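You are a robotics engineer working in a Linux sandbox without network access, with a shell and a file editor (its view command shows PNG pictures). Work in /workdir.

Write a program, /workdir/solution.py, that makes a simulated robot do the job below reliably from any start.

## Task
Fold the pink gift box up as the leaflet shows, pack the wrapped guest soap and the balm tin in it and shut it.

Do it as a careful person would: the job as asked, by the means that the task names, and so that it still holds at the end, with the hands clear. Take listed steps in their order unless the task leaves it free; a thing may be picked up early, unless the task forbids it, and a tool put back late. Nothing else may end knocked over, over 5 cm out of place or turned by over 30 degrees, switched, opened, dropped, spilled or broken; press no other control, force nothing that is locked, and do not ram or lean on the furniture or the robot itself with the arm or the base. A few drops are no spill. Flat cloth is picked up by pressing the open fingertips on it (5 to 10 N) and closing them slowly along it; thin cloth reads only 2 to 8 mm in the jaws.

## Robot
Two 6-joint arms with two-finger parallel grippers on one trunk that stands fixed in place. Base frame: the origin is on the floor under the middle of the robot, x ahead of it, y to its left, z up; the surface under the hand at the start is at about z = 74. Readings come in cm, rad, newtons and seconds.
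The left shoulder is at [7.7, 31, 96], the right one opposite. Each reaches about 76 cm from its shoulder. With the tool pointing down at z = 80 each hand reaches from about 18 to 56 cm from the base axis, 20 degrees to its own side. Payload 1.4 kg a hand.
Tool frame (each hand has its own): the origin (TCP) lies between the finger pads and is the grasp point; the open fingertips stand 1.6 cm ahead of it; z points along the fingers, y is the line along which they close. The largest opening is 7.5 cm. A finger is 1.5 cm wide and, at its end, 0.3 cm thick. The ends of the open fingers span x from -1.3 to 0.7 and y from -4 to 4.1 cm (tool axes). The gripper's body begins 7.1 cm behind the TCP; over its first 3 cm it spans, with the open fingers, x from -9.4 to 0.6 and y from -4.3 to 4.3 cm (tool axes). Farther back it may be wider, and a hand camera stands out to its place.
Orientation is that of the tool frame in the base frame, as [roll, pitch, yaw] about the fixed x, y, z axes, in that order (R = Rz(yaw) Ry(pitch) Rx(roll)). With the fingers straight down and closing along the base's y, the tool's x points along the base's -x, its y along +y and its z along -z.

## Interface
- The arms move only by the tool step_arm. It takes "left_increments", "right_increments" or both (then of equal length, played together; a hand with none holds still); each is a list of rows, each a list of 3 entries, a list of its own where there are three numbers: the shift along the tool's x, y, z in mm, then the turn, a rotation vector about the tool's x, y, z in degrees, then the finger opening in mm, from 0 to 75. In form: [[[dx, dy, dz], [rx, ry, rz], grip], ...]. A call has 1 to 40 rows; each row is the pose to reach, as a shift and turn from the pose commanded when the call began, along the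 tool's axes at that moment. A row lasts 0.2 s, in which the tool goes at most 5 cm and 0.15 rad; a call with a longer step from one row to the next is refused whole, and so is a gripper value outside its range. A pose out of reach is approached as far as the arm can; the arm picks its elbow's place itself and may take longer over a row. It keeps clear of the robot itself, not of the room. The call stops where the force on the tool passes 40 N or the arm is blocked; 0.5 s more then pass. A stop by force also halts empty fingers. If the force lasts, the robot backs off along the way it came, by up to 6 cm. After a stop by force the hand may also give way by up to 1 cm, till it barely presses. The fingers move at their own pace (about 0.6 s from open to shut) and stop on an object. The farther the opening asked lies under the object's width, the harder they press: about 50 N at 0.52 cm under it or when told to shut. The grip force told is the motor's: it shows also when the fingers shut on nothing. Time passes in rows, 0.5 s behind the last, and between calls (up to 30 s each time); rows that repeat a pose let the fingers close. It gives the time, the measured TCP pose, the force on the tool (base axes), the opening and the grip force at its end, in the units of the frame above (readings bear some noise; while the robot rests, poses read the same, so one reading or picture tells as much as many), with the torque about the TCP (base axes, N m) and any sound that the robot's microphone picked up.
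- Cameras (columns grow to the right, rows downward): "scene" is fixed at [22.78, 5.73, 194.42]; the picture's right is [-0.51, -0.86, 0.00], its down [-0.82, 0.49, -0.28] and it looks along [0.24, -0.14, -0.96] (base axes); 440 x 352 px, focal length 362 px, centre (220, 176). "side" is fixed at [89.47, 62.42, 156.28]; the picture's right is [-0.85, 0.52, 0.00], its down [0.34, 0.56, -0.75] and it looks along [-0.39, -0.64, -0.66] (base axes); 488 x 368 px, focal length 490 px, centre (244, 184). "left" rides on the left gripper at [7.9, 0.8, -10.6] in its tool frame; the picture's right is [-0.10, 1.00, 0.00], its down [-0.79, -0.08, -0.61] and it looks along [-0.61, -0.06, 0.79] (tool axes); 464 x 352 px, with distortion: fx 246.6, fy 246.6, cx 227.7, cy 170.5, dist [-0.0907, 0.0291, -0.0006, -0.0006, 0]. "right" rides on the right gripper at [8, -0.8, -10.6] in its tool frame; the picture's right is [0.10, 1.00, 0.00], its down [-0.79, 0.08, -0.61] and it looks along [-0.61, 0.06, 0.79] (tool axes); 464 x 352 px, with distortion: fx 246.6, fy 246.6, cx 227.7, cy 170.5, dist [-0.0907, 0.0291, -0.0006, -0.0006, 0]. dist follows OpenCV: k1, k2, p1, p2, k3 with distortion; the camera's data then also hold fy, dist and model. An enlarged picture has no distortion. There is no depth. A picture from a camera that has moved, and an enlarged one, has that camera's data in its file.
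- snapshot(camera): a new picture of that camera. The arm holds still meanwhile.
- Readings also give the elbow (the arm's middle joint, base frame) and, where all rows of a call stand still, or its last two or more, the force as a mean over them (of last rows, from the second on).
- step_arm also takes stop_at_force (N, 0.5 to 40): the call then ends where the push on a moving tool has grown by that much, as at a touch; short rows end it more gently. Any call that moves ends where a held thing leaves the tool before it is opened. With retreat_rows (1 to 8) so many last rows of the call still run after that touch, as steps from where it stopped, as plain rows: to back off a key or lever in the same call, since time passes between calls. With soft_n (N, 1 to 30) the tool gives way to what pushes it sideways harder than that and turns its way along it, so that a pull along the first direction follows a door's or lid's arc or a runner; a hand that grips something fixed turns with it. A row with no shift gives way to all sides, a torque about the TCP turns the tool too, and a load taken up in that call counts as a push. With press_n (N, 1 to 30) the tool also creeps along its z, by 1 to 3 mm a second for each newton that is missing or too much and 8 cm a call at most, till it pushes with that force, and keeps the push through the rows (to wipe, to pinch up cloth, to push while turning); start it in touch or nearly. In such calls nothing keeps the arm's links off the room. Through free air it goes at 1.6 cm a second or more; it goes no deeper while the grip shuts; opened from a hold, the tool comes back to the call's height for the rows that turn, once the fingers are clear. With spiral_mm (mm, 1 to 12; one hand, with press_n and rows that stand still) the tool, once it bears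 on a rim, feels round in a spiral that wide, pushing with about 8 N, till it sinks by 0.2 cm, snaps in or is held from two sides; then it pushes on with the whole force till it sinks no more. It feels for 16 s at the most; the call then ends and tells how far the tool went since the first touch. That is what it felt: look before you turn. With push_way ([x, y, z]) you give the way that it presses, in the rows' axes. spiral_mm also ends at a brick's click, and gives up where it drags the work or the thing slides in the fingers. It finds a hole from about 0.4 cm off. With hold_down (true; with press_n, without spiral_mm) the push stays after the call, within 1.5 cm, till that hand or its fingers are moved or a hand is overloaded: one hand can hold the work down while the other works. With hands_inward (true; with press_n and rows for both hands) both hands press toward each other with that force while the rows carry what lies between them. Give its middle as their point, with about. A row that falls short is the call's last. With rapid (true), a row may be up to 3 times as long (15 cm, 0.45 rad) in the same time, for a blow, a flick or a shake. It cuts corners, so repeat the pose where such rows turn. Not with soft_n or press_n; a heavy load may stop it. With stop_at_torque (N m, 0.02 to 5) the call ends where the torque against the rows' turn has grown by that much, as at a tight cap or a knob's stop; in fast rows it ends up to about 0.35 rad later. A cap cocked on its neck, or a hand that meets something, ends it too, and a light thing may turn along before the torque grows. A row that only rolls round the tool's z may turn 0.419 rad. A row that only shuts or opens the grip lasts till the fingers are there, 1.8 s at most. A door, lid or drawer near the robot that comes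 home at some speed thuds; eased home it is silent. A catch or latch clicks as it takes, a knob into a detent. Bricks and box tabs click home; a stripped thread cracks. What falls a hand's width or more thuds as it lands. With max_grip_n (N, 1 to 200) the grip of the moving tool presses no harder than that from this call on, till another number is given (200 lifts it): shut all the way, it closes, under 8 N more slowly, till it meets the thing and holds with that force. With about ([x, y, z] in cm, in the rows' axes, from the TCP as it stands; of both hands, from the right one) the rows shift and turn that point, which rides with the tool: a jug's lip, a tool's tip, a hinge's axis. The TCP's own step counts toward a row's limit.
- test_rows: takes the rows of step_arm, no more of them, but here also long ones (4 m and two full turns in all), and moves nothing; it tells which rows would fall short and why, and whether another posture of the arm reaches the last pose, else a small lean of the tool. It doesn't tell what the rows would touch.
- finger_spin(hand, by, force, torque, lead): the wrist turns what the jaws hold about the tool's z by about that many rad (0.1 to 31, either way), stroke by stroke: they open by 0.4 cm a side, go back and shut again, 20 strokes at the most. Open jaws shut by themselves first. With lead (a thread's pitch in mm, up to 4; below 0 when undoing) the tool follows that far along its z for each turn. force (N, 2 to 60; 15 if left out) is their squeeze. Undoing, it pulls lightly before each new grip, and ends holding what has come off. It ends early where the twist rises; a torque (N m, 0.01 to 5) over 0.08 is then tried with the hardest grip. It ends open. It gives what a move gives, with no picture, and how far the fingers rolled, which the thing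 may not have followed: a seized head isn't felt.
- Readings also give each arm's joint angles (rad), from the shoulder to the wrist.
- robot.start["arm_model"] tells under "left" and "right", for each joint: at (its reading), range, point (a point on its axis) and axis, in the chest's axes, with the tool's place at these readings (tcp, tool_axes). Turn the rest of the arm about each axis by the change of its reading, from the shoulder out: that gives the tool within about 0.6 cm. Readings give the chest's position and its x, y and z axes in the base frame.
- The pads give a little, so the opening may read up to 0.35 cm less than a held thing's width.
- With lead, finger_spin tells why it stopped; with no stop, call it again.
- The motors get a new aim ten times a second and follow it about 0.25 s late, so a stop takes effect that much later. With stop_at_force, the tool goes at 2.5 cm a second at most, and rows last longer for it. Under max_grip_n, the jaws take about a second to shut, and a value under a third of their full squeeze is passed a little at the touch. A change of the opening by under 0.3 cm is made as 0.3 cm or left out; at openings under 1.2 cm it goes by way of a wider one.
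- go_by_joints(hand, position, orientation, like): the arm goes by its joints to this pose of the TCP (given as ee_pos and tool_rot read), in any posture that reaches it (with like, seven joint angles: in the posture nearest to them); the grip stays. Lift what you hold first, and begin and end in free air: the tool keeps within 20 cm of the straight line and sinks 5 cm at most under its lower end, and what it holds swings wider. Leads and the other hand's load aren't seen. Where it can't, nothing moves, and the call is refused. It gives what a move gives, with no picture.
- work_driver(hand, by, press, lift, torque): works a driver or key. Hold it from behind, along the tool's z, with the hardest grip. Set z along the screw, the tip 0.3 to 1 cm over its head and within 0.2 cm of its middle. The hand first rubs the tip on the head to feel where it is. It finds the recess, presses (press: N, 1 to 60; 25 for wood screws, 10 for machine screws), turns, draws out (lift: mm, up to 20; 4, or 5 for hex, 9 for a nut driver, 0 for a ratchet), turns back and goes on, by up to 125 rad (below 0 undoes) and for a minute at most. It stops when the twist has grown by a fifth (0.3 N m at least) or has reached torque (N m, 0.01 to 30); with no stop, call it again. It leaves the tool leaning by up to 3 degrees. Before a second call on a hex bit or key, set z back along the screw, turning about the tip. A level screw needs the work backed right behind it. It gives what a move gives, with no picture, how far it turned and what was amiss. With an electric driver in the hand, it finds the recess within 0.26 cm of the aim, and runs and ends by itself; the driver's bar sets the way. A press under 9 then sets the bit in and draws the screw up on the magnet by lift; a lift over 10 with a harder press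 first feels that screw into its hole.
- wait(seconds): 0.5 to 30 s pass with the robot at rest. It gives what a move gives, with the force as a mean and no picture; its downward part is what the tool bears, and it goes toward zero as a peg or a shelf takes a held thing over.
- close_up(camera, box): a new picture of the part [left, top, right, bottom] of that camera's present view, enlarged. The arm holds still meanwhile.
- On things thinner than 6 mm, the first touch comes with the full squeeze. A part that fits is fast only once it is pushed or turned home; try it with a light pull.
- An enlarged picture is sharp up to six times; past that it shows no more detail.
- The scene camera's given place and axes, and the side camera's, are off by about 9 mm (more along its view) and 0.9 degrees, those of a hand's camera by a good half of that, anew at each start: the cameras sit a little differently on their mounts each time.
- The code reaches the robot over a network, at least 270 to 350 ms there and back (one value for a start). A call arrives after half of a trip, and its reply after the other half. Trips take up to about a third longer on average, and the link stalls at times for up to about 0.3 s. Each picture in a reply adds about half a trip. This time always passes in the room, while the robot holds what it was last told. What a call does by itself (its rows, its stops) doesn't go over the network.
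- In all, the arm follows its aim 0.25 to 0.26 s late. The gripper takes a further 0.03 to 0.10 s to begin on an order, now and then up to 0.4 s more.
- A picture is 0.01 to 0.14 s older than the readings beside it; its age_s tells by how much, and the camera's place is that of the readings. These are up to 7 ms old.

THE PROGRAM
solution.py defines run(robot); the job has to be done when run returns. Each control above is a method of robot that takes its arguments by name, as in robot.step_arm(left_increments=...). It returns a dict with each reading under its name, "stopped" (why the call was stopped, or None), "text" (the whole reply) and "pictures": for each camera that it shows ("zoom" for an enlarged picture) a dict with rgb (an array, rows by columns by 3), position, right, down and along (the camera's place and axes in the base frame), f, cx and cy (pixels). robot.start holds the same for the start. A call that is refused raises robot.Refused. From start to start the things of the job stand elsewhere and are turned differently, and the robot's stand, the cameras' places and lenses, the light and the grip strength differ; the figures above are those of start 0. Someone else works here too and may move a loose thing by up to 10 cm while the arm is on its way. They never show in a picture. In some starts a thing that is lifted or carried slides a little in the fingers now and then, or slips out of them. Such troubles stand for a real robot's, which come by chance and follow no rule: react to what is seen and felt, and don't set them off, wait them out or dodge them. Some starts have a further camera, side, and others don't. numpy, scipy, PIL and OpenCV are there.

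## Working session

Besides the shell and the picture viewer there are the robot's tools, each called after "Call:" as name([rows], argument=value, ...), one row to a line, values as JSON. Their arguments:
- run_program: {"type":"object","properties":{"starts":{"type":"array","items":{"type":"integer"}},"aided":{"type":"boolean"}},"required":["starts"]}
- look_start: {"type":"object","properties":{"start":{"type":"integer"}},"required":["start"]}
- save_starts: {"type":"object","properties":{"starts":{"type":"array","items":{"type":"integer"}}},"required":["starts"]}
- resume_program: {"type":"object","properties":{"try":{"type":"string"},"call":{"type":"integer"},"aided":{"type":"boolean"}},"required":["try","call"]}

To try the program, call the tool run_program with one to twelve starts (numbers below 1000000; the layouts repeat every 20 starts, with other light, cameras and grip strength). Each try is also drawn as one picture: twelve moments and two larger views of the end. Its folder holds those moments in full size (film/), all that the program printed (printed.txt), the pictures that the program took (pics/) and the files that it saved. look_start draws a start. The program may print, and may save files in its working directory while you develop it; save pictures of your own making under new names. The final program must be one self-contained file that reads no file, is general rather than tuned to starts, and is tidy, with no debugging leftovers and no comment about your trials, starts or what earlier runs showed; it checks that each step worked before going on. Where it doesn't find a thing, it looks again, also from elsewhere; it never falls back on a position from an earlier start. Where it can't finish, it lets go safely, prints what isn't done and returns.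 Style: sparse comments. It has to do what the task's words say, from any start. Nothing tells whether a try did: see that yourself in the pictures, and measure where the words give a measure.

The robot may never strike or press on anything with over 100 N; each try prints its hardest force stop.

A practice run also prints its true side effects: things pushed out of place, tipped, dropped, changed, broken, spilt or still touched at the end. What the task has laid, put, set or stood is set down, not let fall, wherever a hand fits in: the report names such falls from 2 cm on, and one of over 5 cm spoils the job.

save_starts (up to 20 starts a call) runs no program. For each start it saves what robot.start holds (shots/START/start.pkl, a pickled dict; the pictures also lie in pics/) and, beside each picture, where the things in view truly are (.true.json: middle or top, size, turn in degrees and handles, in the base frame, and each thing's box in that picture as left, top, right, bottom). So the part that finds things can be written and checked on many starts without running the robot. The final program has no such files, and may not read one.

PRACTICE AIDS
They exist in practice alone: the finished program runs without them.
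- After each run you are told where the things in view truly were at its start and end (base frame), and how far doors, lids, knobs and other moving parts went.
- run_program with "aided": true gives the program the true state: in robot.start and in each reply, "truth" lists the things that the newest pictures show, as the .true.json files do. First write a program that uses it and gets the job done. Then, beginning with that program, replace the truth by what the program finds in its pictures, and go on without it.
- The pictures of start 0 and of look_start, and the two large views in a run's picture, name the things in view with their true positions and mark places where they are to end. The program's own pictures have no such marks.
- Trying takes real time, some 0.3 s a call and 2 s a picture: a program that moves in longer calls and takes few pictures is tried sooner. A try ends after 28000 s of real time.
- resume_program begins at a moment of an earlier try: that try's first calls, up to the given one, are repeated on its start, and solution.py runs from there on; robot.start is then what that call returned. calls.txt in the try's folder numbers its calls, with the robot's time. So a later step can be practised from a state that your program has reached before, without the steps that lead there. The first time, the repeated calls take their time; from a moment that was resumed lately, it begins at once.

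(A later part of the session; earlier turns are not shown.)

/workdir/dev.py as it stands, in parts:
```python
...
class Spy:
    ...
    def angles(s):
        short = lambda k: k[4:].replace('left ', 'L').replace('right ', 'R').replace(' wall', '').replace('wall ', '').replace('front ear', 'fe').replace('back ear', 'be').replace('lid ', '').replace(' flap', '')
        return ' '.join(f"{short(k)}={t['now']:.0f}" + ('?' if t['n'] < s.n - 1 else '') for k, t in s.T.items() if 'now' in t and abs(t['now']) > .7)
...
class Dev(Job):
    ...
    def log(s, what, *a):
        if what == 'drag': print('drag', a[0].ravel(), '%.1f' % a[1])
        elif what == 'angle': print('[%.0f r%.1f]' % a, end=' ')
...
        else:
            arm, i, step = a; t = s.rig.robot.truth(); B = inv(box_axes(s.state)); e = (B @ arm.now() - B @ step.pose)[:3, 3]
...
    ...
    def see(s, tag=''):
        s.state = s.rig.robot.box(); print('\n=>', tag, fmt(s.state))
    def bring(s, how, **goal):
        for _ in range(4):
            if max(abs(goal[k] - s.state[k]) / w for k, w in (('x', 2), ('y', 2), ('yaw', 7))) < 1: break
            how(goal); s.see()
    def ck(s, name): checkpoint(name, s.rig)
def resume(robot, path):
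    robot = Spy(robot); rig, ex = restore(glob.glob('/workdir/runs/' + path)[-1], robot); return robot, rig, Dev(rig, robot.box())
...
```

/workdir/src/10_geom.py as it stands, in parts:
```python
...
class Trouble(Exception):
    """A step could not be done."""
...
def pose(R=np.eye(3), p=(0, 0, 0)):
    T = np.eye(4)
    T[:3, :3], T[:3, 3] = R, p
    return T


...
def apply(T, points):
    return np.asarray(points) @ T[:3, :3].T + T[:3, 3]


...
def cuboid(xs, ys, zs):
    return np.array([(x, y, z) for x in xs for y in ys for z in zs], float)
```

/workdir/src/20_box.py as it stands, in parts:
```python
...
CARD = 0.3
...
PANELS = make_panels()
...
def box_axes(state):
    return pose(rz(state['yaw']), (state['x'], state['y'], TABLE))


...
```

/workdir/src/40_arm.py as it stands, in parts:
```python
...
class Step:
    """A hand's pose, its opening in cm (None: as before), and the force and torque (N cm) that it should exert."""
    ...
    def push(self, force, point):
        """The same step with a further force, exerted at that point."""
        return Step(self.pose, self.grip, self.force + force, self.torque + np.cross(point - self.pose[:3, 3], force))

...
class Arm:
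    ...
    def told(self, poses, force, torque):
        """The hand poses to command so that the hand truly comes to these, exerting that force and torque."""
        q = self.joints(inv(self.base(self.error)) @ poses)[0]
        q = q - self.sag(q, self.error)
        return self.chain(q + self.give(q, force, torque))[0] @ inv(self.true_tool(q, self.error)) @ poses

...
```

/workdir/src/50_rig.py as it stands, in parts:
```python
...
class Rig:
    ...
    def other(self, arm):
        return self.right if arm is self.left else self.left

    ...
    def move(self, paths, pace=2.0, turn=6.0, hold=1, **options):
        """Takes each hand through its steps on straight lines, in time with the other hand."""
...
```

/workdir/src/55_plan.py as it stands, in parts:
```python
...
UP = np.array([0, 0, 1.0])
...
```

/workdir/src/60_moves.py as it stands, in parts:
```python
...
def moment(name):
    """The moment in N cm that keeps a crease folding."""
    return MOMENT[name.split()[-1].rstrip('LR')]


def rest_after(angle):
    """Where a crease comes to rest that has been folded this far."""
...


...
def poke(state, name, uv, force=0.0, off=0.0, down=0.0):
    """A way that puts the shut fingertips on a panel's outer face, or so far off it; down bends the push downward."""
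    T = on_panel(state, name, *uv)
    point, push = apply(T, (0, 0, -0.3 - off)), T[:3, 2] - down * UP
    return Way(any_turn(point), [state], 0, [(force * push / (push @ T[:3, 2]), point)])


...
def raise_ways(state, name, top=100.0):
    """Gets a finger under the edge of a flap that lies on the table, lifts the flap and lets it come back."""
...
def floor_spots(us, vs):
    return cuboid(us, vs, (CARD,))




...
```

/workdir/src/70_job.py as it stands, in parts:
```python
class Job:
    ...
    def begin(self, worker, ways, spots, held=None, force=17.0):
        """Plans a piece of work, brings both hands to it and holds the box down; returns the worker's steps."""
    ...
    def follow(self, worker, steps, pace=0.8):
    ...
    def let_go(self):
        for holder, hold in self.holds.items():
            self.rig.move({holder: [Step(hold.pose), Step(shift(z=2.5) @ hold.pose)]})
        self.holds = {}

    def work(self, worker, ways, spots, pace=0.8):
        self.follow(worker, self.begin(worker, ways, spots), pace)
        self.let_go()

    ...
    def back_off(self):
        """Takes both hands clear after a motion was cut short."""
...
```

```bash
cd /workdir && cat src/55_plan.py src/60_moves.py src/70_job.py
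```

```text
# ---------------------------------------------------------------- choosing hand poses
# Each kind of room is scored so that 1 is ample and 0 is none.

UP = np.array([0, 0, 1.0])
TURNS = np.array([rz(azimuth) @ ry(-tilt) @ rz(spin - azimuth) @ DOWN
                  for tilt, n in ((0, 1), (12, 6), (24, 12), (36, 16), (48, 20), (60, 24), (72, 24))
                  for azimuth in np.arange(n) * 360 / n for spin in range(0, 360, 18)])


def any_turn(point):
    poses = np.tile(shift(*point), (len(TURNS), 1, 1))
    poses[:, :3, :3] = TURNS
    return poses


def card_gap(points, state):
    gap = np.full(points.shape[:-1], np.inf)
    for T, (normals, limits) in zip(panel_frames(state), BOUNDS):
        local = (points - T[:3, 3]) @ T[:3, :3]
        beside = np.maximum((local[..., :2] @ normals.T - limits).max(-1), 0)
        gap = np.minimum(gap, np.hypot(beside, local[..., 2]))
    return gap - CARD / 2


def block_gap(points, block):
    return norm(np.maximum(0, np.maximum(block.min(0) - points, points - block.max(0))), axis=-1)


def robot_room(arm, poses, grip, others):
    """The room that each pose leaves to the joints' limits, to the robot's trunk and to other things."""
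    centres, radii = arm.balls(poses, grip)
    mirrored = np.concatenate([centres[..., :1], abs(centres[..., 1:2]), centres[..., 2:]], -1)
    trunk = np.minimum(block_gap(mirrored, BEAM), block_gap(mirrored, SHOULDER)) - radii
    things = np.full(len(poses), 2.0)
    if others is not None:
        sizes = np.ceil(others[:, 3] / 0.5) * 0.5
        distance = np.min([cKDTree(others[sizes == size, :3]).query(centres, distance_upper_bound=size + 10)[0] - size
                           for size in np.unique(sizes)], 0)
        things = np.minimum(((distance - radii).min(1) - 0.5) / 2.5, 2)
    return np.array([arm.joints(poses)[1] / 0.25, (trunk.min(1) - 0.5) / 3, things])


def rooms(arm, poses, grip, states, others=None, spare=0.0, force=0 * UP):
    """As robot_room, and also the room to the card and the table."""
    room = robot_room(arm, arm.told(poses, force, 0 * UP), grip, others)
    if norm(force) > 1:
        room = np.minimum(room, robot_room(arm, poses, grip, others))
        room[0] = np.minimum(room[0], (0.26 - abs(arm.give(arm.joints(poses)[0], force, 0 * UP)).max(1)) / 0.07)
    centres, radii = arm.balls(poses, grip)
    hand = hand_balls(grip)
    behind = np.r_[-hand[:, 2], [20] * (len(radii) - len(hand))]
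    gap = np.min([centres[..., 2] - TABLE] + [card_gap(centres, state) for state in states], 0) - radii
    card = (gap + 0.3) / (np.clip(0.15 * behind, 0.2, 1.5) + spare)
    return np.r_[room, [card[:, (behind > 1.2) | (spare > 0)].min(1)]]


def strain(room):
    return np.exp(-3 * np.clip(room, -3, 1.3)).sum(0)


class Way:
    """A stage of a motion: the poses that would do, the box's states meanwhile, the opening and the pushes."""

    def __init__(self, poses, states, grip=0.0, pushes=(), turn=28.0, extra=0.0):
        self.poses, self.states, self.grip, self.pushes, self.turn = np.array(poses), states, grip, pushes, turn
        self.force = sum((force for force, _ in pushes), 0 * UP)
        self.extra = extra + 0.01 * norm(np.cross(self.poses[:, :3, 2], self.force), axis=1)

    def step(self, T):
        step = Step(T, self.grip)
        for force, point in self.pushes:
            step = step.push(force, T[:3, 3] if point is None else point)
        return step


def choose(arm, ways, others=None):
    """The steps through the ways that leave the most room, and the least room of each kind at each of them."""
    stages = []
    for way in ways:
        room = arm.joints(way.poses)[1]
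        keep = (room > 0.03) | (len(room) < 100) | (room == room.max())
        poses, room = way.poses[keep], rooms(arm, way.poses[keep], way.grip, way.states, others, force=way.force)
        total, link = strain(room) + way.extra[keep], None
        if stages:
            before, _, so_far, _ = stages[-1]
            trace = before[:, :3, :3].reshape(-1, 9) @ poses[:, :3, :3].reshape(-1, 9).T
            angle = np.degrees(np.arccos(np.clip((trace - 1) / 2, -1, 1)))
            sums = so_far[:, None] + 0.003 * angle + 0.1 * np.maximum(angle - way.turn, 0) ** 2
            total, link = total + sums.min(0), sums.argmin(0)
        stages.append((poses, room, total, link))
    i, steps, report = np.argmin(total), [], []
    for way, (poses, room, _, link) in zip(ways[::-1], stages[::-1]):
        steps.insert(0, way.step(poses[i]))
        report.insert(0, room[:, i])
        i = None if link is None else link[i]
    return steps, np.array(report)


def swept(arm, steps):
    """The balls of an arm at all these steps, thinned out."""
    balls = []
    for step in steps:
        centres, radii = arm.balls(np.array([step.pose, arm.told(step.pose, step.force, step.torque)]), step.grip)
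        balls += [np.c_[c, radii] for c in centres]
    balls = np.concatenate(balls)
    return balls[np.unique(np.round(balls / (1.5, 1.5, 1.5, 0.7)), axis=0, return_index=True)[1]]


def way_out(arm, T, grip, state, others):
    """A pose in open air that a straight move from T reaches with the most room."""
    if rooms(arm, T[None], grip, [state], others, 4.0)[2:].min() > 1:
        return T
    back = -T[:3, 2]
    moves = np.array([a * back + b * UP + side for a, b in ((1, 0), (0.7, 0.5), (0, 1), (0.3, 0))
                      for side in (0 * UP, *(0.5 * BALL[BALL[:, 2] == 0]))])
    moves *= 9 / norm(moves, axis=1)[:, None]
    poses = np.array([shift(*t * move) @ T for move in moves for t in (0.15, 0.3, 0.5, 0.75, 1)])
    room = rooms(arm, poses, grip, [state], others, 0.7)
    cost = (strain(room) + 5 * (room[0] < 0.2)).reshape(len(moves), -1) @ (1, 1, 1, 1, 2)
    return shift(*moves[np.argmin(cost - 0.002 * moves[:, 2])]) @ T


def route(arm, start, goal, grip, state, others):
    """Poses that lead through the air from one step to another."""
    a, b = (way_out(arm, step.pose, step.grip, state, others) for step in (start, goal))
    qa, qb = arm.joints(a)[0], arm.joints(b)[0]
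    t = np.linspace(0, 1, 17)[1:-1, None]
    random, bends, best = np.random.default_rng(0), np.zeros((1, 2, 6)), None
    for scatter in (0.5, 0.4, 0.25, 0.15, 0.1):
        qs = qa + t * (qb - qa) + bends[:, :1] * np.sin(np.pi * t) + bends[:, 1:] * np.sin(2 * np.pi * t)
        poses = arm.chain(np.clip(qs, arm.range[:, 0] + 0.15, arm.range[:, 1] - 0.15).reshape(-1, 6))[0] @ TIP
        room = rooms(arm, poses, grip, [state], others, 1.5)
        room[0] = 3 * room[0]
        cost = strain(room).reshape(len(bends), -1).sum(1) + 0.2 * (bends ** 2).sum((1, 2))
        i = np.argmin(cost)
        best, least = poses.reshape(len(bends), -1, 4, 4)[i], room.reshape(4, len(bends), -1)[1:, i].min()
        if least > 0.75:
            break
        bends = bends[i] + scatter * random.normal(size=(40, 2, 6)) * (np.arange(40) > 0)[:, None, None] * [[1], [0.4]]
    if least < 0.2:
        raise Trouble('no free way was found for the %s arm' % arm.name)
    return [a, *best, b]


# ---------------------------------------------------------------- the moves that fold a crease

MOMENT = {'front': 29, 'back': 29, 'lid': 26, 'tuck': 25, 'ear': 11, 'wing': 17, 'outer': 20, 'top': 18, 'inner': 18}


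def moment(name):
    """The moment in N cm that keeps a crease folding."""
    return MOMENT[name.split()[-1].rstrip('LR')]


def rest_after(angle):
    """Where a crease comes to rest that has been folded this far."""
    return np.interp(angle, (15, 26, 45, 110, 126, 142, 153, 180), (0, 6, 18, 53, 63, 79, 92, 120))


def on_panel(state, name, u, v):
    """Axes on a panel's outer face, with z pointing through the card."""
    return panel_frames(state)[NAMES.index(name)] @ shift(u, v, -CARD / 2)


def poke(state, name, uv, force=0.0, off=0.0, down=0.0):
    """A way that puts the shut fingertips on a panel's outer face, or so far off it; down bends the push downward."""
    T = on_panel(state, name, *uv)
    point, push = apply(T, (0, 0, -0.3 - off)), T[:3, 2] - down * UP
    return Way(any_turn(point), [state], 0, [(force * push / (push @ T[:3, 2]), point)])


def push_ways(state, name, uv, angles):
    """Pushes a raised flap through the given angles and lets it come back."""
    _, pivot, axis, _ = PANELS[name]
    lever = abs(axis[0] * (uv[1] - pivot[1]) - axis[1] * (uv[0] - pivot[0]))
    force, now, top = moment(name) / lever, state.get(name, 0), angles[-1]
    rest, wall = rest_after(top), name in ('front', 'back')

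    def way(angle, push=0.0, off=0.0):
        return poke({**state, name: angle}, name, uv, push, off, wall * np.interp(angle, (100, 125), (0, 1)))

    ways = [way(now, off=1.2), way(now)]
    for a in angles:
        if a > now + 5:
            ears = wall * np.interp(a, (130, 141, 150, 160), (0, 30, 78, 95)) / lever
            ways.append(way(a, min(1, 0.15 + (a - now) / (15 + 0.6 * now)) * force + ears))
    ways += [way(rest + t * (top - rest), t * force) for t in (0.67, 0.33, 0)]
    return ways + [way(rest, off=1.5)]


EDGES = {'front': ('front', (-12.45, 3.0), 180, 6.8, {}),
         'back': ('tuck', (29.4, 0), 0, 23.75, {'lid': 11, 'tuck': 4}),
         'outerL': ('innerL', (0, 23), 90, 14.2, {'topL': 7, 'innerL': 6}),
         'outerR': ('innerR', (0, -23), -90, 14.2, {'topR': 7, 'innerR': 6})}


def raise_ways(state, name, top=100.0):
    """Gets a finger under the edge of a flap that lies on the table, lifts the flap and lets it come back."""
    panel, uv, outward, lever, give = EDGES[name]
    weight = moment(name) / lever
    level = (on_panel({**state, name: 0}, panel, *uv) @ pose(rz(outward)))[:3, :3]

    def way(angle, out, tilts, inward=0.0, up=0.0, leans=(0,), rise=0.0):
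        load, grip = max(0, up / weight), np.interp(angle, (20, 45), (7.2, 3.2))
        folds = {**state, name: angle, **{key: state.get(key, 0) + load * a for key, a in give.items()}}
        E = on_panel(folds, panel, *uv) @ pose(rz(outward))
        point = apply(E, (out, 0, 0.05)) + rise * UP
        turns = [(flip, lean, tilt) for flip in (-1, 1) for lean in leans for tilt in np.atleast_1d(tilts)]
        poses = [pose(level @ rx(lean) @ ry(tilt) @ rz(90 * flip) @ DOWN, point) @ shift(y=flip * grip / 2)
                 for flip, lean, tilt in turns]
        return Way(poses, [folds if angle > 10 else {**folds, name: -5}], grip,
                   [(E[:3, :3] @ (-inward, 0, up), point)], 20, [0.001 * (abs(lean) - tilt) for _, lean, tilt in turns])

    free, some, steep = range(-40, 41, 10), (-10, 0, 10), (55,) if name == 'front' else (46, 54)
    grab, slant = 3.0 + 0.85 * weight, 4.0
    seat = [way(0, 1.5, slant), way(0, 1.5, slant, 0, -2.5), way(0, 1, slant, 2, -2.5), way(0, -0.3, slant, grab, -2.5)]
    ways = [way(0, 1.5, slant, rise=2)]
    if state.get(name, 0) < 4:
        ways += seat + [way(0, -0.4, 22, grab, -2), way(0, -0.4, 40, grab, -2), way(0, -0.2, 40, 0, -1),
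                        way(0, 1.5, 36, rise=0.4), way(0, 1.5, 20, rise=0.4)]
    ways += seat + [way(0, -0.4, tilts, grab, -2, some) for tilts in (22, 38, steep)]
    ways += [way(4, -1.2, steep, grab + 0.4 * weight, weight / 2, some)]
    rest = rest_after(top)
    for a in np.arange(20, top + 1, 20):
        ways.append(way(a, -1.8, (38, 46, 54), 0.7 * weight * max(0, 1.3 - a / 60), weight, free))
    ways += [way((top + rest) / 2, -1.8, (38, 46, 54), 0, weight / 2, free),
             way(rest - 3, -1.8, (30, 38, 46, 54), leans=free), way(rest - 3, 1.5, (30, 38, 46, 54), leans=free)]
    ways[-1].states = ways[-2].states = [{**state, name: rest}]
    return ways


def hold_way(states, spots, force):
    """Presses the box down at one of the spots."""
    poses = np.concatenate([any_turn(apply(box_axes(states[0]), spot)) for spot in spots])
    return Way(poses, states, 0, [(-force * UP, None)])


def floor_spots(us, vs):
    return cuboid(us, vs, (CARD,))




def drag_ways(states, uv):
    """Slides the flat blank through these places with a fingertip pressed on it."""
    points = [apply(box_axes(state), (*uv, CARD)) for state in states]
    upright = TURNS[:, 2, 2] < -cos(40)

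    def way(i, rise=0.0, force=0 * UP):
        poses = any_turn(points[i] + rise * UP)[upright]
        digging = np.maximum(0, poses[:, :2, 2] @ force[:2])
        return Way(poses, [states[i]], 0, [(force, None)], 12, digging + 0.2 * poses[:, 2, 2])

    ways = [way(0, 2), way(0), way(0, 0, -4 * UP)]
    ways += [way(i, 0, 2.2 * d / (norm(d) + 0.1) - 4 * UP) for i, d in enumerate(np.diff(points, axis=0), 1)]
    return ways + [way(-1), way(-1, 3)]


def wall_grips(state, v, depth=2.0):
    """Hand poses that pinch the front wall from above."""
    T = on_panel(state, 'front', -12.45 + depth, v) @ shift(z=CARD / 2)
    return np.array([T @ pose(ry(90) @ rz(90) @ ry(lean) @ rz(spin)) for lean in range(-45, 46, 15) for spin in (0, 180)])


def roll_ways(state, k):
    """Rolls a raised side over its ears: one finger turns the inner wall down, the other backs the outer wall."""
    outer, top, inner = (name + SIDES[k] for name in ('outer', 'top', 'inner'))
    B = box_axes(state) @ pose(rz(90 * k))
    level, crease = B[:3, :3], apply(B, (8.82, 0, 0))

    def way(wall, fold, tilts, load=1.0, off=0.0, rise=0.0):
        folds = {**state, outer: wall, top: min(90, 0.8 * fold), inner: fold - min(90, 0.8 * fold)}
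        T = on_panel(folds, inner, -0.8, k * np.interp(fold, (0, 90), (19.6, 20.6)))
        point, force = apply(T, (0, 0, -off)) + rise * UP, load * T[:3, 2]
        grip = min(7.0, (9.0 - apply(inv(B), point)[0]) / cos(tilts[0])) if fold > 30 else np.interp(wall, (45, 90), (1, 6.5))
        grip = 0 if fold == 180 and load else grip + off * (fold > 30)
        backing = max(0, 26 + np.cross(point - crease, force) @ level[:, 1]) / 6.5 * (fold > 60 and load > 0)
        poses = [pose(level @ ry(tilt) @ rx(lean) @ rz(90 * flip) @ DOWN, point) @ shift(y=-flip * max(grip, 1) / 2)
                 for flip in (-1, 1) for lean in k * np.arange(-40, 1, 8) for tilt in tilts]
        return Way(poses, [folds if fold < 30 else {**state, outer: 0}], grip,
                   [(force, point), (-backing * level[:, 0], crease + 6.5 * UP)], 25)

    now = state[outer]
    ways = [way(now, 0, (62,), 0, 1.8), way(now, 0, (62,), 0), way((now + 90) / 2, 3, (62,), 1), way(90, 10, (62,), 2.5)]
    ways += [way(90, fold, (tilt,), 4.2) for fold, tilt in
             ((45, 55), (70, 40), (95, 25), (115, 12), (135, 4), (150, 0), (165, 0), (180, 0))]
    return ways + [way(90, 180, (0,), 0, 0.8), way(90, 180, (0,), 0, 0.8, 6.5)]
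class Job:
    def __init__(self, rig, state):
        self.rig, self.state, self.holds = rig, state, {}
        self.left, self.right = rig.arms

    def in_the_way(self, arm):
        other = self.rig.other(arm)
        return swept(other, [other.step])

    def go(self, arm, goal):
        """Takes a hand through the air to a step."""
        grip = min(arm.step.grip, goal.grip)
        poses = [arm.step.pose, *route(arm, arm.step, goal, grip, self.state, self.in_the_way(arm)), goal.pose]
        pace = [2.5] + [3.8] * (len(poses) - 3) + [2.5]
        time = np.cumsum([0] + [row_count(A, B, p, 7) + 1e-6 for A, B, p in zip(poses, poses[1:], pace)])
        marks = np.interp(np.linspace(0, time[-1], int(time[-1]) + 2)[1:-1], time, np.arange(len(time)))
        rows = [Step(blend(poses[int(m)], poses[int(m) + 1], m % 1),
                     arm.step.grip if m < 1 else grip if m < len(poses) - 4 else goal.grip) for m in marks]
        if not self.rig.play({arm: rows + [goal] * 3}, free=True):
            raise Trouble('the %s arm could not get where it was sent' % arm.name)

    def rest(self, *arms):
        for arm in arms:
            goal = self.rig.rest_pose(arm)
            if norm(goal.pose - arm.step.pose) > 1:
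                self.go(arm, goal)

    def between(self, goal, count):
        way = {key: goal[key] - self.state[key] for key in goal}
        return [{**self.state, **{key: self.state[key] + t * d for key, d in way.items()}} for t in np.linspace(0, 1, count)]

    def drag(self, goal):
        """Slides the blank toward the goal with a fingertip of each hand."""
        states = self.between(goal, 3 + int(abs(goal['yaw'] - self.state['yaw']) / 15))
        spots = np.array([(0, 19), (0, -19), (0, 12), (0, -12), (0, 0), (-9, 11), (-9, -11), (-9, 0),
                          (9, 11), (9, -11), (9, 0), (18, 4), (18, -4), (26, 0)])
        spots = spots[spots[:, 0] <= (0 if self.state.get('back', 0) > 5 else 30)]
        tracks = np.array([apply(box_axes(state), np.c_[spots, np.zeros(len(spots))]) for state in states])
        awkward = [np.maximum(0, norm(tracks - arm.shoulder, axis=-1).max(0) - 60) + np.maximum(0, 27 - tracks[..., 0].min(0))
                   for arm in self.rig.arms]
        apart = tracks[:, :, None] - tracks[:, None]
        score = (2 * np.minimum(norm(apart[0], axis=-1), 26) + np.minimum(apart[..., 1].min(0), 16)
                 - 3 * (awkward[0][:, None] + awkward[1]))
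        best = (-np.inf, None)
        for pair in np.argsort(-score, axis=None)[:4]:
            paths, others, least = {}, None, np.inf
            for arm, i in zip(self.rig.arms, np.unravel_index(pair, score.shape)):
                paths[arm], room = choose(arm, drag_ways(states, spots[i]), others)
                others, least = swept(arm, paths[arm][::2]), min(least, room.min())
            best = max(best, (least, paths), key=lambda option: option[0])
            self.log('drag', spots[list(np.unravel_index(pair, score.shape))], least)
            if least > 0.7:
                break
        self.gather({arm: path[0] for arm, path in best[1].items()})
        self.rig.move(best[1], pace=1.0)

    def gather(self, goals):
        """Takes the hands to their steps, one after the other."""
        first, second = goals
        if robot_room(first, goals[first].pose[None], goals[first].grip, self.in_the_way(first))[2] < 1:
            self.rest(second)
        for arm in first, second:
            self.go(arm, goals[arm])

    def carry(self, goal):
        """Slides the box toward the goal by its front wall, as far as one grip will do."""
        states = self.between({**goal, 'front': 90}, 3 + int(abs(goal['yaw'] - self.state['yaw']) / 15))
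        poses = np.array([np.concatenate([wall_grips(state, v) for v in (-4, 0, 4)]) for state in states])
        options = []
        for arm in self.rig.arms:
            room = np.array([rooms(arm, p, 2.5, [state]) for p, state in zip(poses, states)])
            room = np.minimum.accumulate(np.minimum(room, rooms(arm, poses[0] @ shift(z=-4), 2.5, states[:1])))
            worth = np.arange(len(states))[:, None] / len(states) - 3 * strain(room.transpose(1, 0, 2))
            n, i = np.unravel_index(np.argmax(worth[1:]), worth[1:].shape)
            options.append((worth[n + 1, i], arm, poses[:n + 2, i]))
        _, arm, poses = max(options, key=lambda option: option[0])
        self.rest(self.rig.other(arm))
        self.go(arm, Step(poses[0] @ shift(z=-4), 2.5))
        self.rig.move({arm: [Step(poses[0], 2.5)]}, pace=1.0)
        self.rig.move({arm: [Step(poses[0], 0)]}, hold=4)
        self.rig.move({arm: [Step(T) for T in poses]}, pace=1.2, turn=4, hold=2)
        self.rig.move({arm: [Step(poses[-1], 2.5)]}, hold=3)
        self.rig.move({arm: [Step(poses[-1] @ shift(z=-4))]})

    def plan(self, worker, ways, spots, held=None, force=17.0):
        """The worker's steps and the step of the other hand, which holds the box down during the first so many."""
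        holder = self.rig.other(worker)
        steps, room = choose(worker, ways)
        states = list({tuple(round(way.states[0].get(name, 0) / 25) for name in NAMES): way.states[0]
                       for way in sorted(ways[:held], key=lambda way: sum(way.states[0].values()))}.values())
        (hold,), hold_room = choose(holder, [hold_way(states, spots, force)], swept(worker, steps[:held]))
        return steps, hold, np.r_[room, hold_room]

    def begin(self, worker, ways, spots, held=None, force=17.0):
        """Plans a piece of work, brings both hands to it and holds the box down; returns the worker's steps."""
        holder = self.rig.other(worker)
        steps, hold, room = self.plan(worker, ways, spots, held, force)
        self.log('plan', room)
        self.gather({holder: Step(shift(z=2.5) @ hold.pose, 0), worker: steps[0]})
        self.rig.move({holder: [Step(hold.pose), hold]}, pace=0.8)
        self.holds = {holder: hold}
        return steps[1:]

    def follow(self, worker, steps, pace=0.8):
        for i, step in enumerate(steps):
            level = step.force * (1, 1, 0)
            brace = -level * max(0, 1 - 4 / (norm(level) + 1e-6))
            paths = {holder: [hold.push(brace, hold.pose[:3, 3])] for holder, hold in self.holds.items()}
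            if not self.rig.move({worker: [step], **paths}, pace=pace, hold=0):
                self.back_off()
                raise Trouble('a move was cut short')
            self.log('step', worker, i, step)

    def let_go(self):
        for holder, hold in self.holds.items():
            self.rig.move({holder: [Step(hold.pose), Step(shift(z=2.5) @ hold.pose)]})
        self.holds = {}

    def work(self, worker, ways, spots, pace=0.8):
        self.follow(worker, self.begin(worker, ways, spots), pace)
        self.let_go()

    def crease_wall(self, worker, name, spots, top=160):
        """Presses a raised wall nearly flat, so that it stays upright."""
        k = 1 if name == 'back' else -1
        ways = push_ways(self.state, name, (11.5 * k, 0 if k > 0 else 3), (60, 80, 100, 115, 130, 141, 150, top))
        steps = self.begin(worker, ways, spots, len(ways) - 6, 13)
        self.follow(worker, steps[:-6])
        self.let_go()
        self.state = ways[-7].states[0]
        self.rest(self.rig.other(worker))
        last = steps[-5]
        for step in [steps[-6]] + [Step(last.pose, 0, n * last.force, n * last.torque) for n in (0.9, 1, 1.1, 1.2, 1.3)]:
            self.follow(worker, [step])
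            u, _, z = apply(inv(box_axes(self.state)), worker.now()[:3, 3])
            self.log('angle', np.degrees(np.arctan2(z - 0.6, k * u - 5.65)), np.hypot(z - 0.6, k * u - 5.65))
            if np.degrees(np.arctan2(z - 0.6, k * u - 5.65)) > top - 2:
                break
        self.follow(worker, steps[-4:])

    def back_off(self):
        """Takes both hands clear after a motion was cut short."""
        paths, self.holds = {}, {}
        for arm in self.rig.arms:
            arm.forget_aim()
            paths[arm] = [Step(way_out(arm, arm.step.pose, arm.step.grip, self.state, self.in_the_way(arm)))]
        self.rig.move(paths, hold=3)
        for arm in self.rig.arms:
            arm.forget_aim()
```

```bash
cd /workdir && cat dev.py; echo ------; cat ex/e24.py; echo ------; cat ex/e18.py; echo -----; cat ex/e21.py; echo -----; cat ex/e22.py; cat mont.py env.py
```

```text
# ---- development harness (not part of the final program)
import pickle, os, sys, time
np.set_printoptions(precision=2, suppress=True, linewidth=170)
class Spy:
    def __init__(s, robot):
        s._r = robot; s.start = robot.start; s.Refused = robot.Refused; s.n = 0; s.T = {}; s.log = []; s.clock = 0; s.seen(robot.start)
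    def seen(s, r):
        for t in r.get('truth', []) or []: s.T[t['name'].replace('pink gift box', 'box').strip()] = dict(t, n=s.n)
        s.clock = r.get('clock', s.clock)
    def __getattr__(s, name):
        def f(**kw):
            r = getattr(s._r, name)(**kw); s.n += 1; s.seen(r); s.last = r
            if name in ('step_arm', 'wait'):
                for l in r['text'].split('\n'):
                    if l.strip() and not l.startswith(('clock', 'left_', 'right_', 'chest', 'right joints', 'left joints')) and 'so far' not in l: print(f' [{s.n}]>>', l.replace('out of reach, approached as far as the arm can','OOR').replace('; the commanded pose is now the measured one','')[:110])
            return r
        return f
    def angles(s):
        short = lambda k: k[4:].replace('left ', 'L').replace('right ', 'R').replace(' wall', '').replace('wall ', '').replace('front ear', 'fe').replace('back ear', 'be').replace('lid ', '').replace(' flap', '')
        return ' '.join(f"{short(k)}={t['now']:.0f}" + ('?' if t['n'] < s.n - 1 else '') for k, t in s.T.items() if 'now' in t and abs(t['now']) > .7)
    def truth(s):
        b = s.T['box']; st = dict(x=b['centre'][0], y=b['centre'][1], yaw=wrap(b['yaw'] + 90))
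        for k, t in s.T.items():
            if 'now' in t:
                w = k[4:].split(); side = {'left': 'L', 'right': 'R'}.get(w[0], '')
                if side: w = w[1:]
                nm = ' '.join(w[:2]) if 'ear' in w else 'top' if 'top' in w else 'wing' if 'wing' in w else 'tuck' if 'tuck' in w else w[0]
                if nm + side in PANELS: st[nm + side] = t['now']
        F = panel_frames(dict(st, x=0, y=0, yaw=0)); A = [0j]; B = [complex(*b['centre'][:2])]
        for k, i, c in (('lid', 'lid', (17.92, 0)), ('left inner wall', 'innerL', (0, 19.66)), ('right inner wall', 'innerR', (0, -19.66)), ('left outer wall', 'outerL', (0, 12.24)), ('right outer wall', 'outerR', (0, -12.24)), ('front wall', 'front', (-9.05, 0)), ('back wall', 'back', (9.05, 0))):
            t = s.T.get('box ' + k)
            if t and t['n'] == b['n'] and i in ('outerL', 'outerR', 'front', 'back'): A.append(complex(*apply(F[NAMES.index(i)], (*c, 0))[:2])); B.append(complex(*t['centre'][:2]))
        if len(A) > 2:
            A = np.array(A); B = np.array(B); r = np.sum((B - B.mean()) * np.conj(A - A.mean())); st['yaw'] += np.clip(wrap(np.degrees(np.angle(r)) - st['yaw']), -.5, .5)
        return st
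    def box(s):
        st = s.truth(); T = s.T['gauge']['T'] @ box_axes(st)
        return dict(st, x=T[0, 3], y=T[1, 3], yaw=np.degrees(np.arctan2(T[1, 0], T[0, 0])))
    def set_gauge(s, box): s.T['gauge'] = dict(T=box_axes(box) @ inv(box_axes(s.truth())))
def freeze(o):
    d = dict(o.__dict__); d.pop('robot', None); d.pop('rig', None); return d
def checkpoint(name, rig, **extra):
    arms = [dict(freeze(a), step=a.step.__dict__) for a in rig.arms]
    d = {k: v for k, v in freeze(rig).items() if k not in ('left', 'right', 'arms')}
    pickle.dump(dict(arms=arms, rig=d, extra=extra, n=rig.robot.n, T=rig.robot.T), open(f'ck_{name}.pkl', 'wb'))
    print(f'## checkpoint {name} call {rig.robot.n} t={rig.robot.clock:.0f}')
def restore(path, robot):
    c = pickle.load(open(path, 'rb')); rig = Rig.__new__(Rig); rig.__dict__.update(c['rig']); rig.robot = robot
    arms = []
    for d in c['arms']:
        a = Arm.__new__(Arm); a.__dict__.update(d); a.step = Step(**a.step); a.skews = np.cross(np.eye(3), a.axes[:, None]); arms.append(a)
    rig.left, rig.right = rig.arms = tuple(arms); robot.n = c['n']; robot.T = {**c['T'], **robot.T}
    return rig, c['extra']
def tipin(arm, state): return (inv(box_axes(state)) @ arm.now())[:3, 3]
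def fmt(st): return ' '.join(f'{k}={v:.1f}' if k in ('x', 'y', 'yaw') else f'{k}={v:.0f}' for k, v in st.items() if abs(v) > .7)
def tell(steps, room, state=None, every=1):
    B = inv(box_axes(state)) if state else np.eye(4)
    for s, r in list(zip(steps, room))[::every]:
        T = B @ s.pose; z = T[:3, 2]; tilt = np.degrees(np.arccos(-z[2])); az = np.degrees(np.arctan2(z[1], z[0]))
        S = (rz(az) @ ry(-tilt) @ DOWN).T @ T[:3, :3]
        print('  p%5.1f%6.1f%5.1f az%5.0f tilt%3.0f spin%5.0f' % (*T[:3, 3], az, tilt, np.degrees(np.arctan2(S[1, 0], S[0, 0]))), np.minimum(r, 2).round(1))
class FakeRobot:
    def __init__(s, st): s.start = st

class Dev(Job):
    watch = ()
    def log(s, what, *a):
        if what == 'drag': print('drag', a[0].ravel(), '%.1f' % a[1])
        elif what == 'angle': print('[%.0f r%.1f]' % a, end=' ')
        elif what == 'plan': print('room', a[0][:-1].min(0).round(1), 'hold', a[0][-1].round(1)); s.line = ''
        else:
            arm, i, step = a; t = s.rig.robot.truth(); B = inv(box_axes(s.state)); e = (B @ arm.now() - B @ step.pose)[:3, 3]
            print('/'.join('%.0f' % t.get(k, 0) if abs(t.get(k, 0)) > 6 else '%.1f' % t.get(k, 0) for k in s.watch) + ('(%.1f,%.1f,%.1f)' % tuple(e) if norm(e) > s.quiet else ''), end=' ')
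    quiet = .7
    def see(s, tag=''):
        s.state = s.rig.robot.box(); print('\n=>', tag, fmt(s.state))
    def bring(s, how, **goal):
        for _ in range(4):
            if max(abs(goal[k] - s.state[k]) / w for k, w in (('x', 2), ('y', 2), ('yaw', 7))) < 1: break
            how(goal); s.see()
    def ck(s, name): checkpoint(name, s.rig)
def resume(robot, path):
    robot = Spy(robot); rig, ex = restore(glob.glob('/workdir/runs/' + path)[-1], robot); return robot, rig, Dev(rig, robot.box())
import glob
------
def run(robot):
    robot,rig,job=resume(robot,'040_start4/ck_b1.pkl'); L,R=rig.arms; job.quiet=1.0
    job.watch=('back',)
    job.crease_wall(R,'back',floor_spots((-3.2,-3.9),(-4,-1,2))); job.see(); job.ck('b2')
    job.bring(job.drag,x=41,y=-13,yaw=-62); job.ck('A2')
    job.watch=('front',)
    job.work(L,raise_ways(job.state,'front'),floor_spots((-2,0,2.5),(-2,))); job.see(); job.ck('f1')
    if job.state['front']<30: return
    job.crease_wall(L,'front',floor_spots((1,2.5),(-3,))); job.see(); job.ck('f2')
------
def run(robot):
    robot=Spy(robot); rig,ex=restore('/workdir/runs/012_start4/ck_cal.pkl',robot); robot.set_gauge(ex['box'])
    job=Dev(rig,robot.box()); L,R=rig.arms; job.see(); job.quiet=1.0
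    for goal in (dict(x=38,y=-24,yaw=-50),dict(x=39,y=-20,yaw=-100),dict(x=39,y=-15,yaw=-100)):
        for _ in range(2):
            if max(abs(goal[k]-job.state[k])/w for k,w in (('x',1.5),('y',1.5),('yaw',5)))<1: break
            job.drag(goal); job.see()
    job.ck('drag')
    job.watch=('front',)
    job.work(L,raise_ways(job.state,'front',60),[(u,v,0) for u in (-2,0,2) for v in (-4,0,4)]); job.see(); job.ck('f1')
    job.watch=('back','lid','tuck')
    job.work(R,raise_ways(job.state,'back'),[(0,0,0),(-2,0,0),(-3.5,0,0.02)]); job.see(); job.ck('b1')
    if job.state['back']<30: return
    job.watch=('back',)
    job.work(R,push_ways(job.state,'back',(10.9,0),148,12),[(-2,0,0),(-3,0,0.02),(-2,5,0.02),(-2,-5,0.02)]); job.see(); job.ck('b2')
-----
def run(robot):
    robot,rig,job=resume(robot,'044_start4/ck_f2.pkl'); L,R=rig.arms; job.quiet=1.2
    job.bring(job.carry,x=38,y=-21,yaw=0); job.ck('B')
    for k,w in ((1,L),(-1,R)):
        S=SIDES[k]; sp=[(u,-k*v,0) for u in (-2,0) for v in (2,5)]
        for nm,u in (('front ear',-7.65),('back ear',7.65)):
            job.watch=(nm+S,nm.split()[0])
            job.work(w,push_ways(job.state,nm+S,(u,12.5*k),(25,50,75,100,125,150)),sp); job.see()
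    job.ck('ears'); job.rest(L,R); robot.snapshot(camera='side')
-----
def run(robot):
    robot,rig,job=resume(robot,'045_start4/ck_ears.pkl'); L,R=rig.arms; job.quiet=1.2
    k,w=1,L
    S=SIDES[k]; sp=[(u,-k*v,0) for u in (-2,0) for v in (2,5)]
    job.watch=('outerL','topL','innerL')
    job.work(w,raise_ways(job.state,'outer'+S,100),sp); job.see(); job.ck('s1')
    if job.state['outerL']<25: return
    job.watch=('outerL','topL','innerL','back','front')
    job.work(w,roll_ways(job.state,k),sp,pace=.6); job.see(); job.ck('s2'); job.rest(L,R); robot.close_up(camera='side',box=[200,80,360,220])
import sys,glob,cv2,numpy as np,os
def mont(files,out='v/a.png',cols=4,w=440):
    ims=[]
    for f in files:
        im=cv2.imread(f); h=int(w*0.78)
        k=min(w/im.shape[1],h/im.shape[0]); im=cv2.resize(im,None,fx=k,fy=k,interpolation=cv2.INTER_CUBIC if k>1 else cv2.INTER_AREA)
        t=np.zeros((h,w,3),np.uint8); t[:im.shape[0],:im.shape[1]]=im[:h,:w]
        cv2.putText(t,os.path.basename(f)[:-4],(3,14),0,.5,(0,255,255),1); ims.append(t)
    while len(ims)%cols: ims.append(ims[0]*0)
    cv2.imwrite(out,np.vstack([np.hstack(ims[i:i+cols]) for i in range(0,len(ims),cols)]))
if __name__=='__main__':
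    run=sys.argv[1]
    run=sorted(glob.glob('runs/*'))[-1] if run=='-' else sorted(glob.glob(f'runs/{run}*'))[-1]
    fs=[f for f in sorted(glob.glob(run+'/pics/*.png')) if not os.path.basename(f).startswith('000')]
    sel=sys.argv[2] if len(sys.argv)>2 else ':'
    fs=eval(f'fs[{sel}]') if ':' in sel else [fs[int(i)] for i in sel.split(',')]
    mont(fs,cols=int(sys.argv[3]) if len(sys.argv)>3 else 4,w=int(sys.argv[4]) if len(sys.argv)>4 else 400); print(run,len(fs))
import glob,pickle,json,time,re,os,sys
for f in sorted(glob.glob('/workdir/src/[1-8]*.py')): exec(open(f).read())
exec(open('/workdir/dbg.py').read()); exec(open('/workdir/dev.py').read())
S0=pickle.load(open('/workdir/shots/0/start.pkl','rb'))
```

View /workdir/start0/pics/000_scene.png

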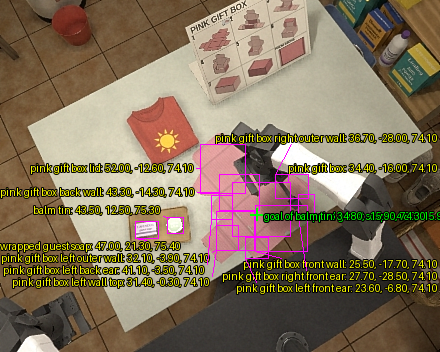

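```bash
cd /workdir && ls runs | tail -15; ls runs/049_start4 runs/049_start4/film; cat runs/049_start4/printed.txt | head -60; cat t15.py; cat t19.py
```

```text
035_start4
036_start4
037_start4
038_start4
039_start4
040_start4
041_start4
042_start4
043_start4
044_start4
045_start4
046_start4
047_start4
048_start4
049_start4
runs/049_start4:
calls.txt
ck_A2.pkl
ck_b2.pkl
ck_f1.pkl
ck_f2.pkl
film
film.png
printed.txt
solution.py

runs/049_start4/film:
00_223s.png
01_241s.png
02_255s.png
03_269s.png
04_286s.png
05_304s.png
06_324s.png
07_342s.png
08_361s.png
09_380s.png
10_400s.png
11_412s.png
room [1.2 2.1 2.  1. ] hold [1.6 2.4 2.  1.1]
44 66 87(-0.8,-0.2,0.6) 103 117 130 139 144 [150 r4.9] 147(1.0,-0.2,0.2) [153 r4.9] 150 [156 r4.9] 151 [157 r4.9] 153 [160 r4.9] 142 115 92 92 
=>  x=39.2 y=-14.8 yaw=-99.7 back=92 back earL=-25 back earR=-25 lid=4 tuck=1
## checkpoint b2 call 109 t=276
drag [ -9 -11   0  12] -0.6
drag [ -9  11   0 -12] 0.4
drag [ -9 -11   0  19] -0.2
drag [ -9   0   0 -12] -0.3

=>  x=40.8 y=-14.1 yaw=-74.1 back=84 back earL=-25 back earR=-25 lid=3 tuck=1
drag [ -9  11   0 -12] 1.4

=>  x=41.0 y=-13.7 yaw=-66.9 back=83 back earL=-25 back earR=-25 lid=3 tuck=1
## checkpoint A2 call 115 t=311
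room [1.4 2.9 2.  1. ] hold [1.3 0.8 0.5 0.4]
0.1 0.1 0.1 0.1 0.6 1.2 1.2 1.2 1.2 1.2 1.2 1.2 1.1 1.6 2.2 5.9 15 20 40 44(-0.5,0.3,-1.0) 69 94 70 46 46 
=>  x=41.1 y=-13.8 yaw=-67.4 back=83 back earL=-25 front=46 back earR=-25 lid=3 tuck=1
## checkpoint f1 call 144 t=366
room [1.7 3.3 2.  1.8] hold [1.6 1.3 0.7 0.1]
47 67 92(1.6,0.3,0.7) 49(2.7,0.5,1.4) 49(1.0,0.4,-0.7) 49(-0.2,0.1,-1.7) 49(-1.5,-0.0,-3.8) 49(-2.2,-0.1,-3.5) [-167 r2.7] 49(-2.7,-0.2,-2.6) [-166 r2.7] 49(-2.7,-0.2,-2.6) [-165 r2.7] 49(-2.7,-0.2,-2.7) [-165 r2.7] 49(-2.8,-0.2,-2.7) [-163 r2.7] 49(-2.8,-0.2,-2.8) [-162 r2.7] 49(-0.8,0.4,-2.2) 49(0.2,0.2,-1.1) 49 49 
=>  x=41.2 y=-13.9 yaw=-67.9 back=81 back earL=-25 front=49 back earR=-25 lid=3 tuck=1
## checkpoint f2 call 166 t=412
exec(open('env.py').read())
rig=Rig(FakeRobot(S0)); L,R=rig.arms
def show(st,w,ways,spots,held=None,every=2):
    job=Job(rig,st);t=time.time(); steps,hold,room=job.plan(w,ways,spots,held); print('t %.1f'%(time.time()-t), room.min(0)); 
    if every: tell(steps[::every]+[hold],list(room[:-1][::every])+[room[-1]],st)
if __name__=='__main__':
  st=dict(x=39,y=-15,yaw=-100,front=0,back=0)
  show(st,L,raise_ways(st,'front',60),[(u,v,0) for u in (-2,0,2) for v in (-4,0,4)],every=0)
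  show(st,R,raise_ways(st,'back'),[(0,0,0),(-2,0,0),(-3.5,0,0.02)],every=0)
  for T in wall_grips(dict(st,front=90,yaw=0),4)[[0,6,7]]: print(T[:3].ravel())
exec(open('t15.py').read().split("if __name__")[0])
st=dict(x=38,y=-21,yaw=0,front=80,back=80)
EA=(25,50,75,100,125,150)
for k,w in ((1,L),(-1,R)):
    S=SIDES[k]; sp=[(u,-k*v,0) for u in (-2,0) for v in (2,5)]
    for nm,u in (('front ear',-7.65),('back ear',7.65)):
        print(nm+S,end=' '); show(st,w,push_ways(st,nm+S,(u,12.5*k),EA),sp,every=0); st[nm+S]=88
for k,w in ((1,L),(-1,R)):
    S=SIDES[k]; sp=[(u,-k*v,0) for u in (-2,0) for v in (2,5)]
    print('raise',end=' '); show(st,w,raise_ways(st,'outer'+S,80),sp,every=0); st['outer'+S]=35
    ws=roll_ways(st,k); print([round(x.grip,1) for x in ws]); show(st,w,ws,sp,every=1 if k==1 else 0); st.update({n+S:90 for n in ('outer','top','inner')})
```

```bash
cd /workdir && python - <<'E'
import re
p='src/60_moves.py'; s=open(p).read()
a=s.index('def push_ways'); b=s.index('EDGES =')
s=s[:a]+'''def reloading(now, angle):
    """The share of the full moment that it takes to bring a crease from its rest to this angle."""
    return min(1, 0.1 + (angle - now) / (15 + 0.75 * abs(now)))


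def push_ways(state, name, uv, angles, down=0.0):
    """Pushes a standing flap through the given angles and lets it come back."""
    _, pivot, axis, _ = PANELS[name]
    lever = abs(axis[0] * (uv[1] - pivot[1]) - axis[1] * (uv[0] - pivot[0]))
    force, now, top = moment(name) / lever, state.get(name, 0), angles[-1]
    rest = rest_after(top)

    def way(angle, push=0.0, off=0.0):
        return poke({**state, name: angle}, name, uv, push, off, down * (angle > 90))

    ways = [way(now, off=1.2), way(now)] + [way(a, reloading(now, a) * force) for a in angles if a > now + 5]
    return ways + [way(rest + t * (top - rest), t * force) for t in (0.6, 0.25, 0)] + [way(rest, off=1.5)]


def wall_ways(state, name):
    """Pushes a raised wall over, presses it nearly flat on the floor and lets it come back."""
    k, now = 1 if name == 'back' else -1, state[name]

    def way(angle, torque=0.0, off=0.0):
        lever = np.interp(angle, (100, 130), (4.8, 5.9))
        return poke({**state, name: angle}, name, (k * (5.65 + lever), 0 if k > 0 else 3), torque / lever, off,
                    np.interp(angle, (125, 141), (0, 0.8)))

    over = [way(now, off=1.2), way(now)]
    over += [way(a, 0.9 * reloading(now, a) * moment(name)) for a in (60, 75, 90, 105, 118, 130) if a > now + 5]
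    flat = [way(150, 100), way(160, 150), way(150, 70), way(138, 20), way(120, 9), way(102), way(102, off=1.5)]
    return over + [way(141, 55)], flat


'''+s[b:]
s=s.replace("    return cuboid(us, vs, (CARD,))\n\n\n\n\n","    return cuboid(us, vs, (CARD,))\n\n\n")
open(p,'w').write(s)
p='src/70_job.py'; s=open(p).read()
a=s.index('    def follow'); b=s.index('    def let_go')
s=s[:a]+'''    def follow(self, worker, steps, pace=0.8, feel=False):
        """Plays the worker's steps; with feel, its push grows where the hand lags and shrinks where it leads."""
        scale = 1.0
        for i, step in enumerate(steps):
            step = Step(step.pose, step.grip, scale * step.force, scale * step.torque)
            level = step.force * (1, 1, 0)
            brace = -level * max(0, 1 - 4 / (norm(level) + 1e-6))
            paths = {holder: [hold.push(brace, hold.pose[:3, 3])] for holder, hold in self.holds.items()}
            if not self.rig.move({worker: [step], **paths}, pace=pace, hold=0):
                self.back_off()
                raise Trouble('a move was cut short')
            self.log('step', worker, i, step)
            if feel and norm(step.force) > 1:
                way = step.force / norm(step.force)
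                lead = (worker.told(step.pose, step.force, step.torque) - worker.told(step.pose, 0 * UP, 0 * UP))[:3, 3]
                lag = (step.pose - worker.now())[:3, 3] @ way
                scale = np.clip(scale + 0.5 * lag / max(lead @ way, 1.5), 0.6, 1.4)

'''+s[b:]
a=s.index('    def work('); b=s.index('    def back_off')
s=s[:a]+'''    def work(self, worker, ways, spots, pace=0.8, feel=False):
        self.follow(worker, self.begin(worker, ways, spots), pace, feel)
        self.let_go()

    def crease_wall(self, worker, name, spots):
        """Presses a raised wall nearly flat, so that it stays upright."""
        over, flat = wall_ways(self.state, name)
        steps = self.begin(worker, over + flat, spots, len(over), 13)
        self.follow(worker, steps[:-len(flat)], feel=True)
        u, _, z = apply(inv(box_axes(self.state)), worker.now()[:3, 3])
        lever = np.hypot(z - 0.3, u - PANELS[name][1][0])
        self.log('angle', z, lever)
        self.let_go()
        self.state = over[-1].states[0]
        self.rest(self.rig.other(worker))
        more = np.clip(5.9 / lever, 1, 1.3)
        self.follow(worker, [Step(step.pose, 0, more * step.force, more * step.torque) for step in steps[-len(flat):]])

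'''+s[b:]
open(p,'w').write(s)
E
cat > ex/e25.py <<'E'
def run(robot):
    robot,rig,job=resume(robot,'040_start4/ck_b1.pkl'); L,R=rig.arms; job.quiet=1.0
    job.watch=('back',)
    job.crease_wall(R,'back',floor_spots((-3.2,-3.9),(-4,-1,2))); job.see(); job.ck('b2')
    job.bring(job.drag,x=41,y=-13,yaw=-62); job.ck('A2')
    job.watch=('front',)
    job.state['back']=min(job.state['back'],80)
    job.work(L,raise_ways(job.state,'front'),floor_spots((-2,0,2.5),(-2,))); job.see(); job.ck('f1')
    if job.state['front']<30: return
    job.state['back']=min(job.state['back'],80)
    job.crease_wall(L,'front',floor_spots((1,2.5),(-3,))); job.see(); job.ck('f2')
E
./mk.sh e25; cat mk.sh
```

```text
#!/bin/bash
# mk.sh [experiment]: build solution.py
if [ -z "$1" ]; then cat src/*.py > solution.py; else cat src/[1-8]*.py dev.py ex/$1.py > solution.py; fi
python -m py_compile solution.py
```

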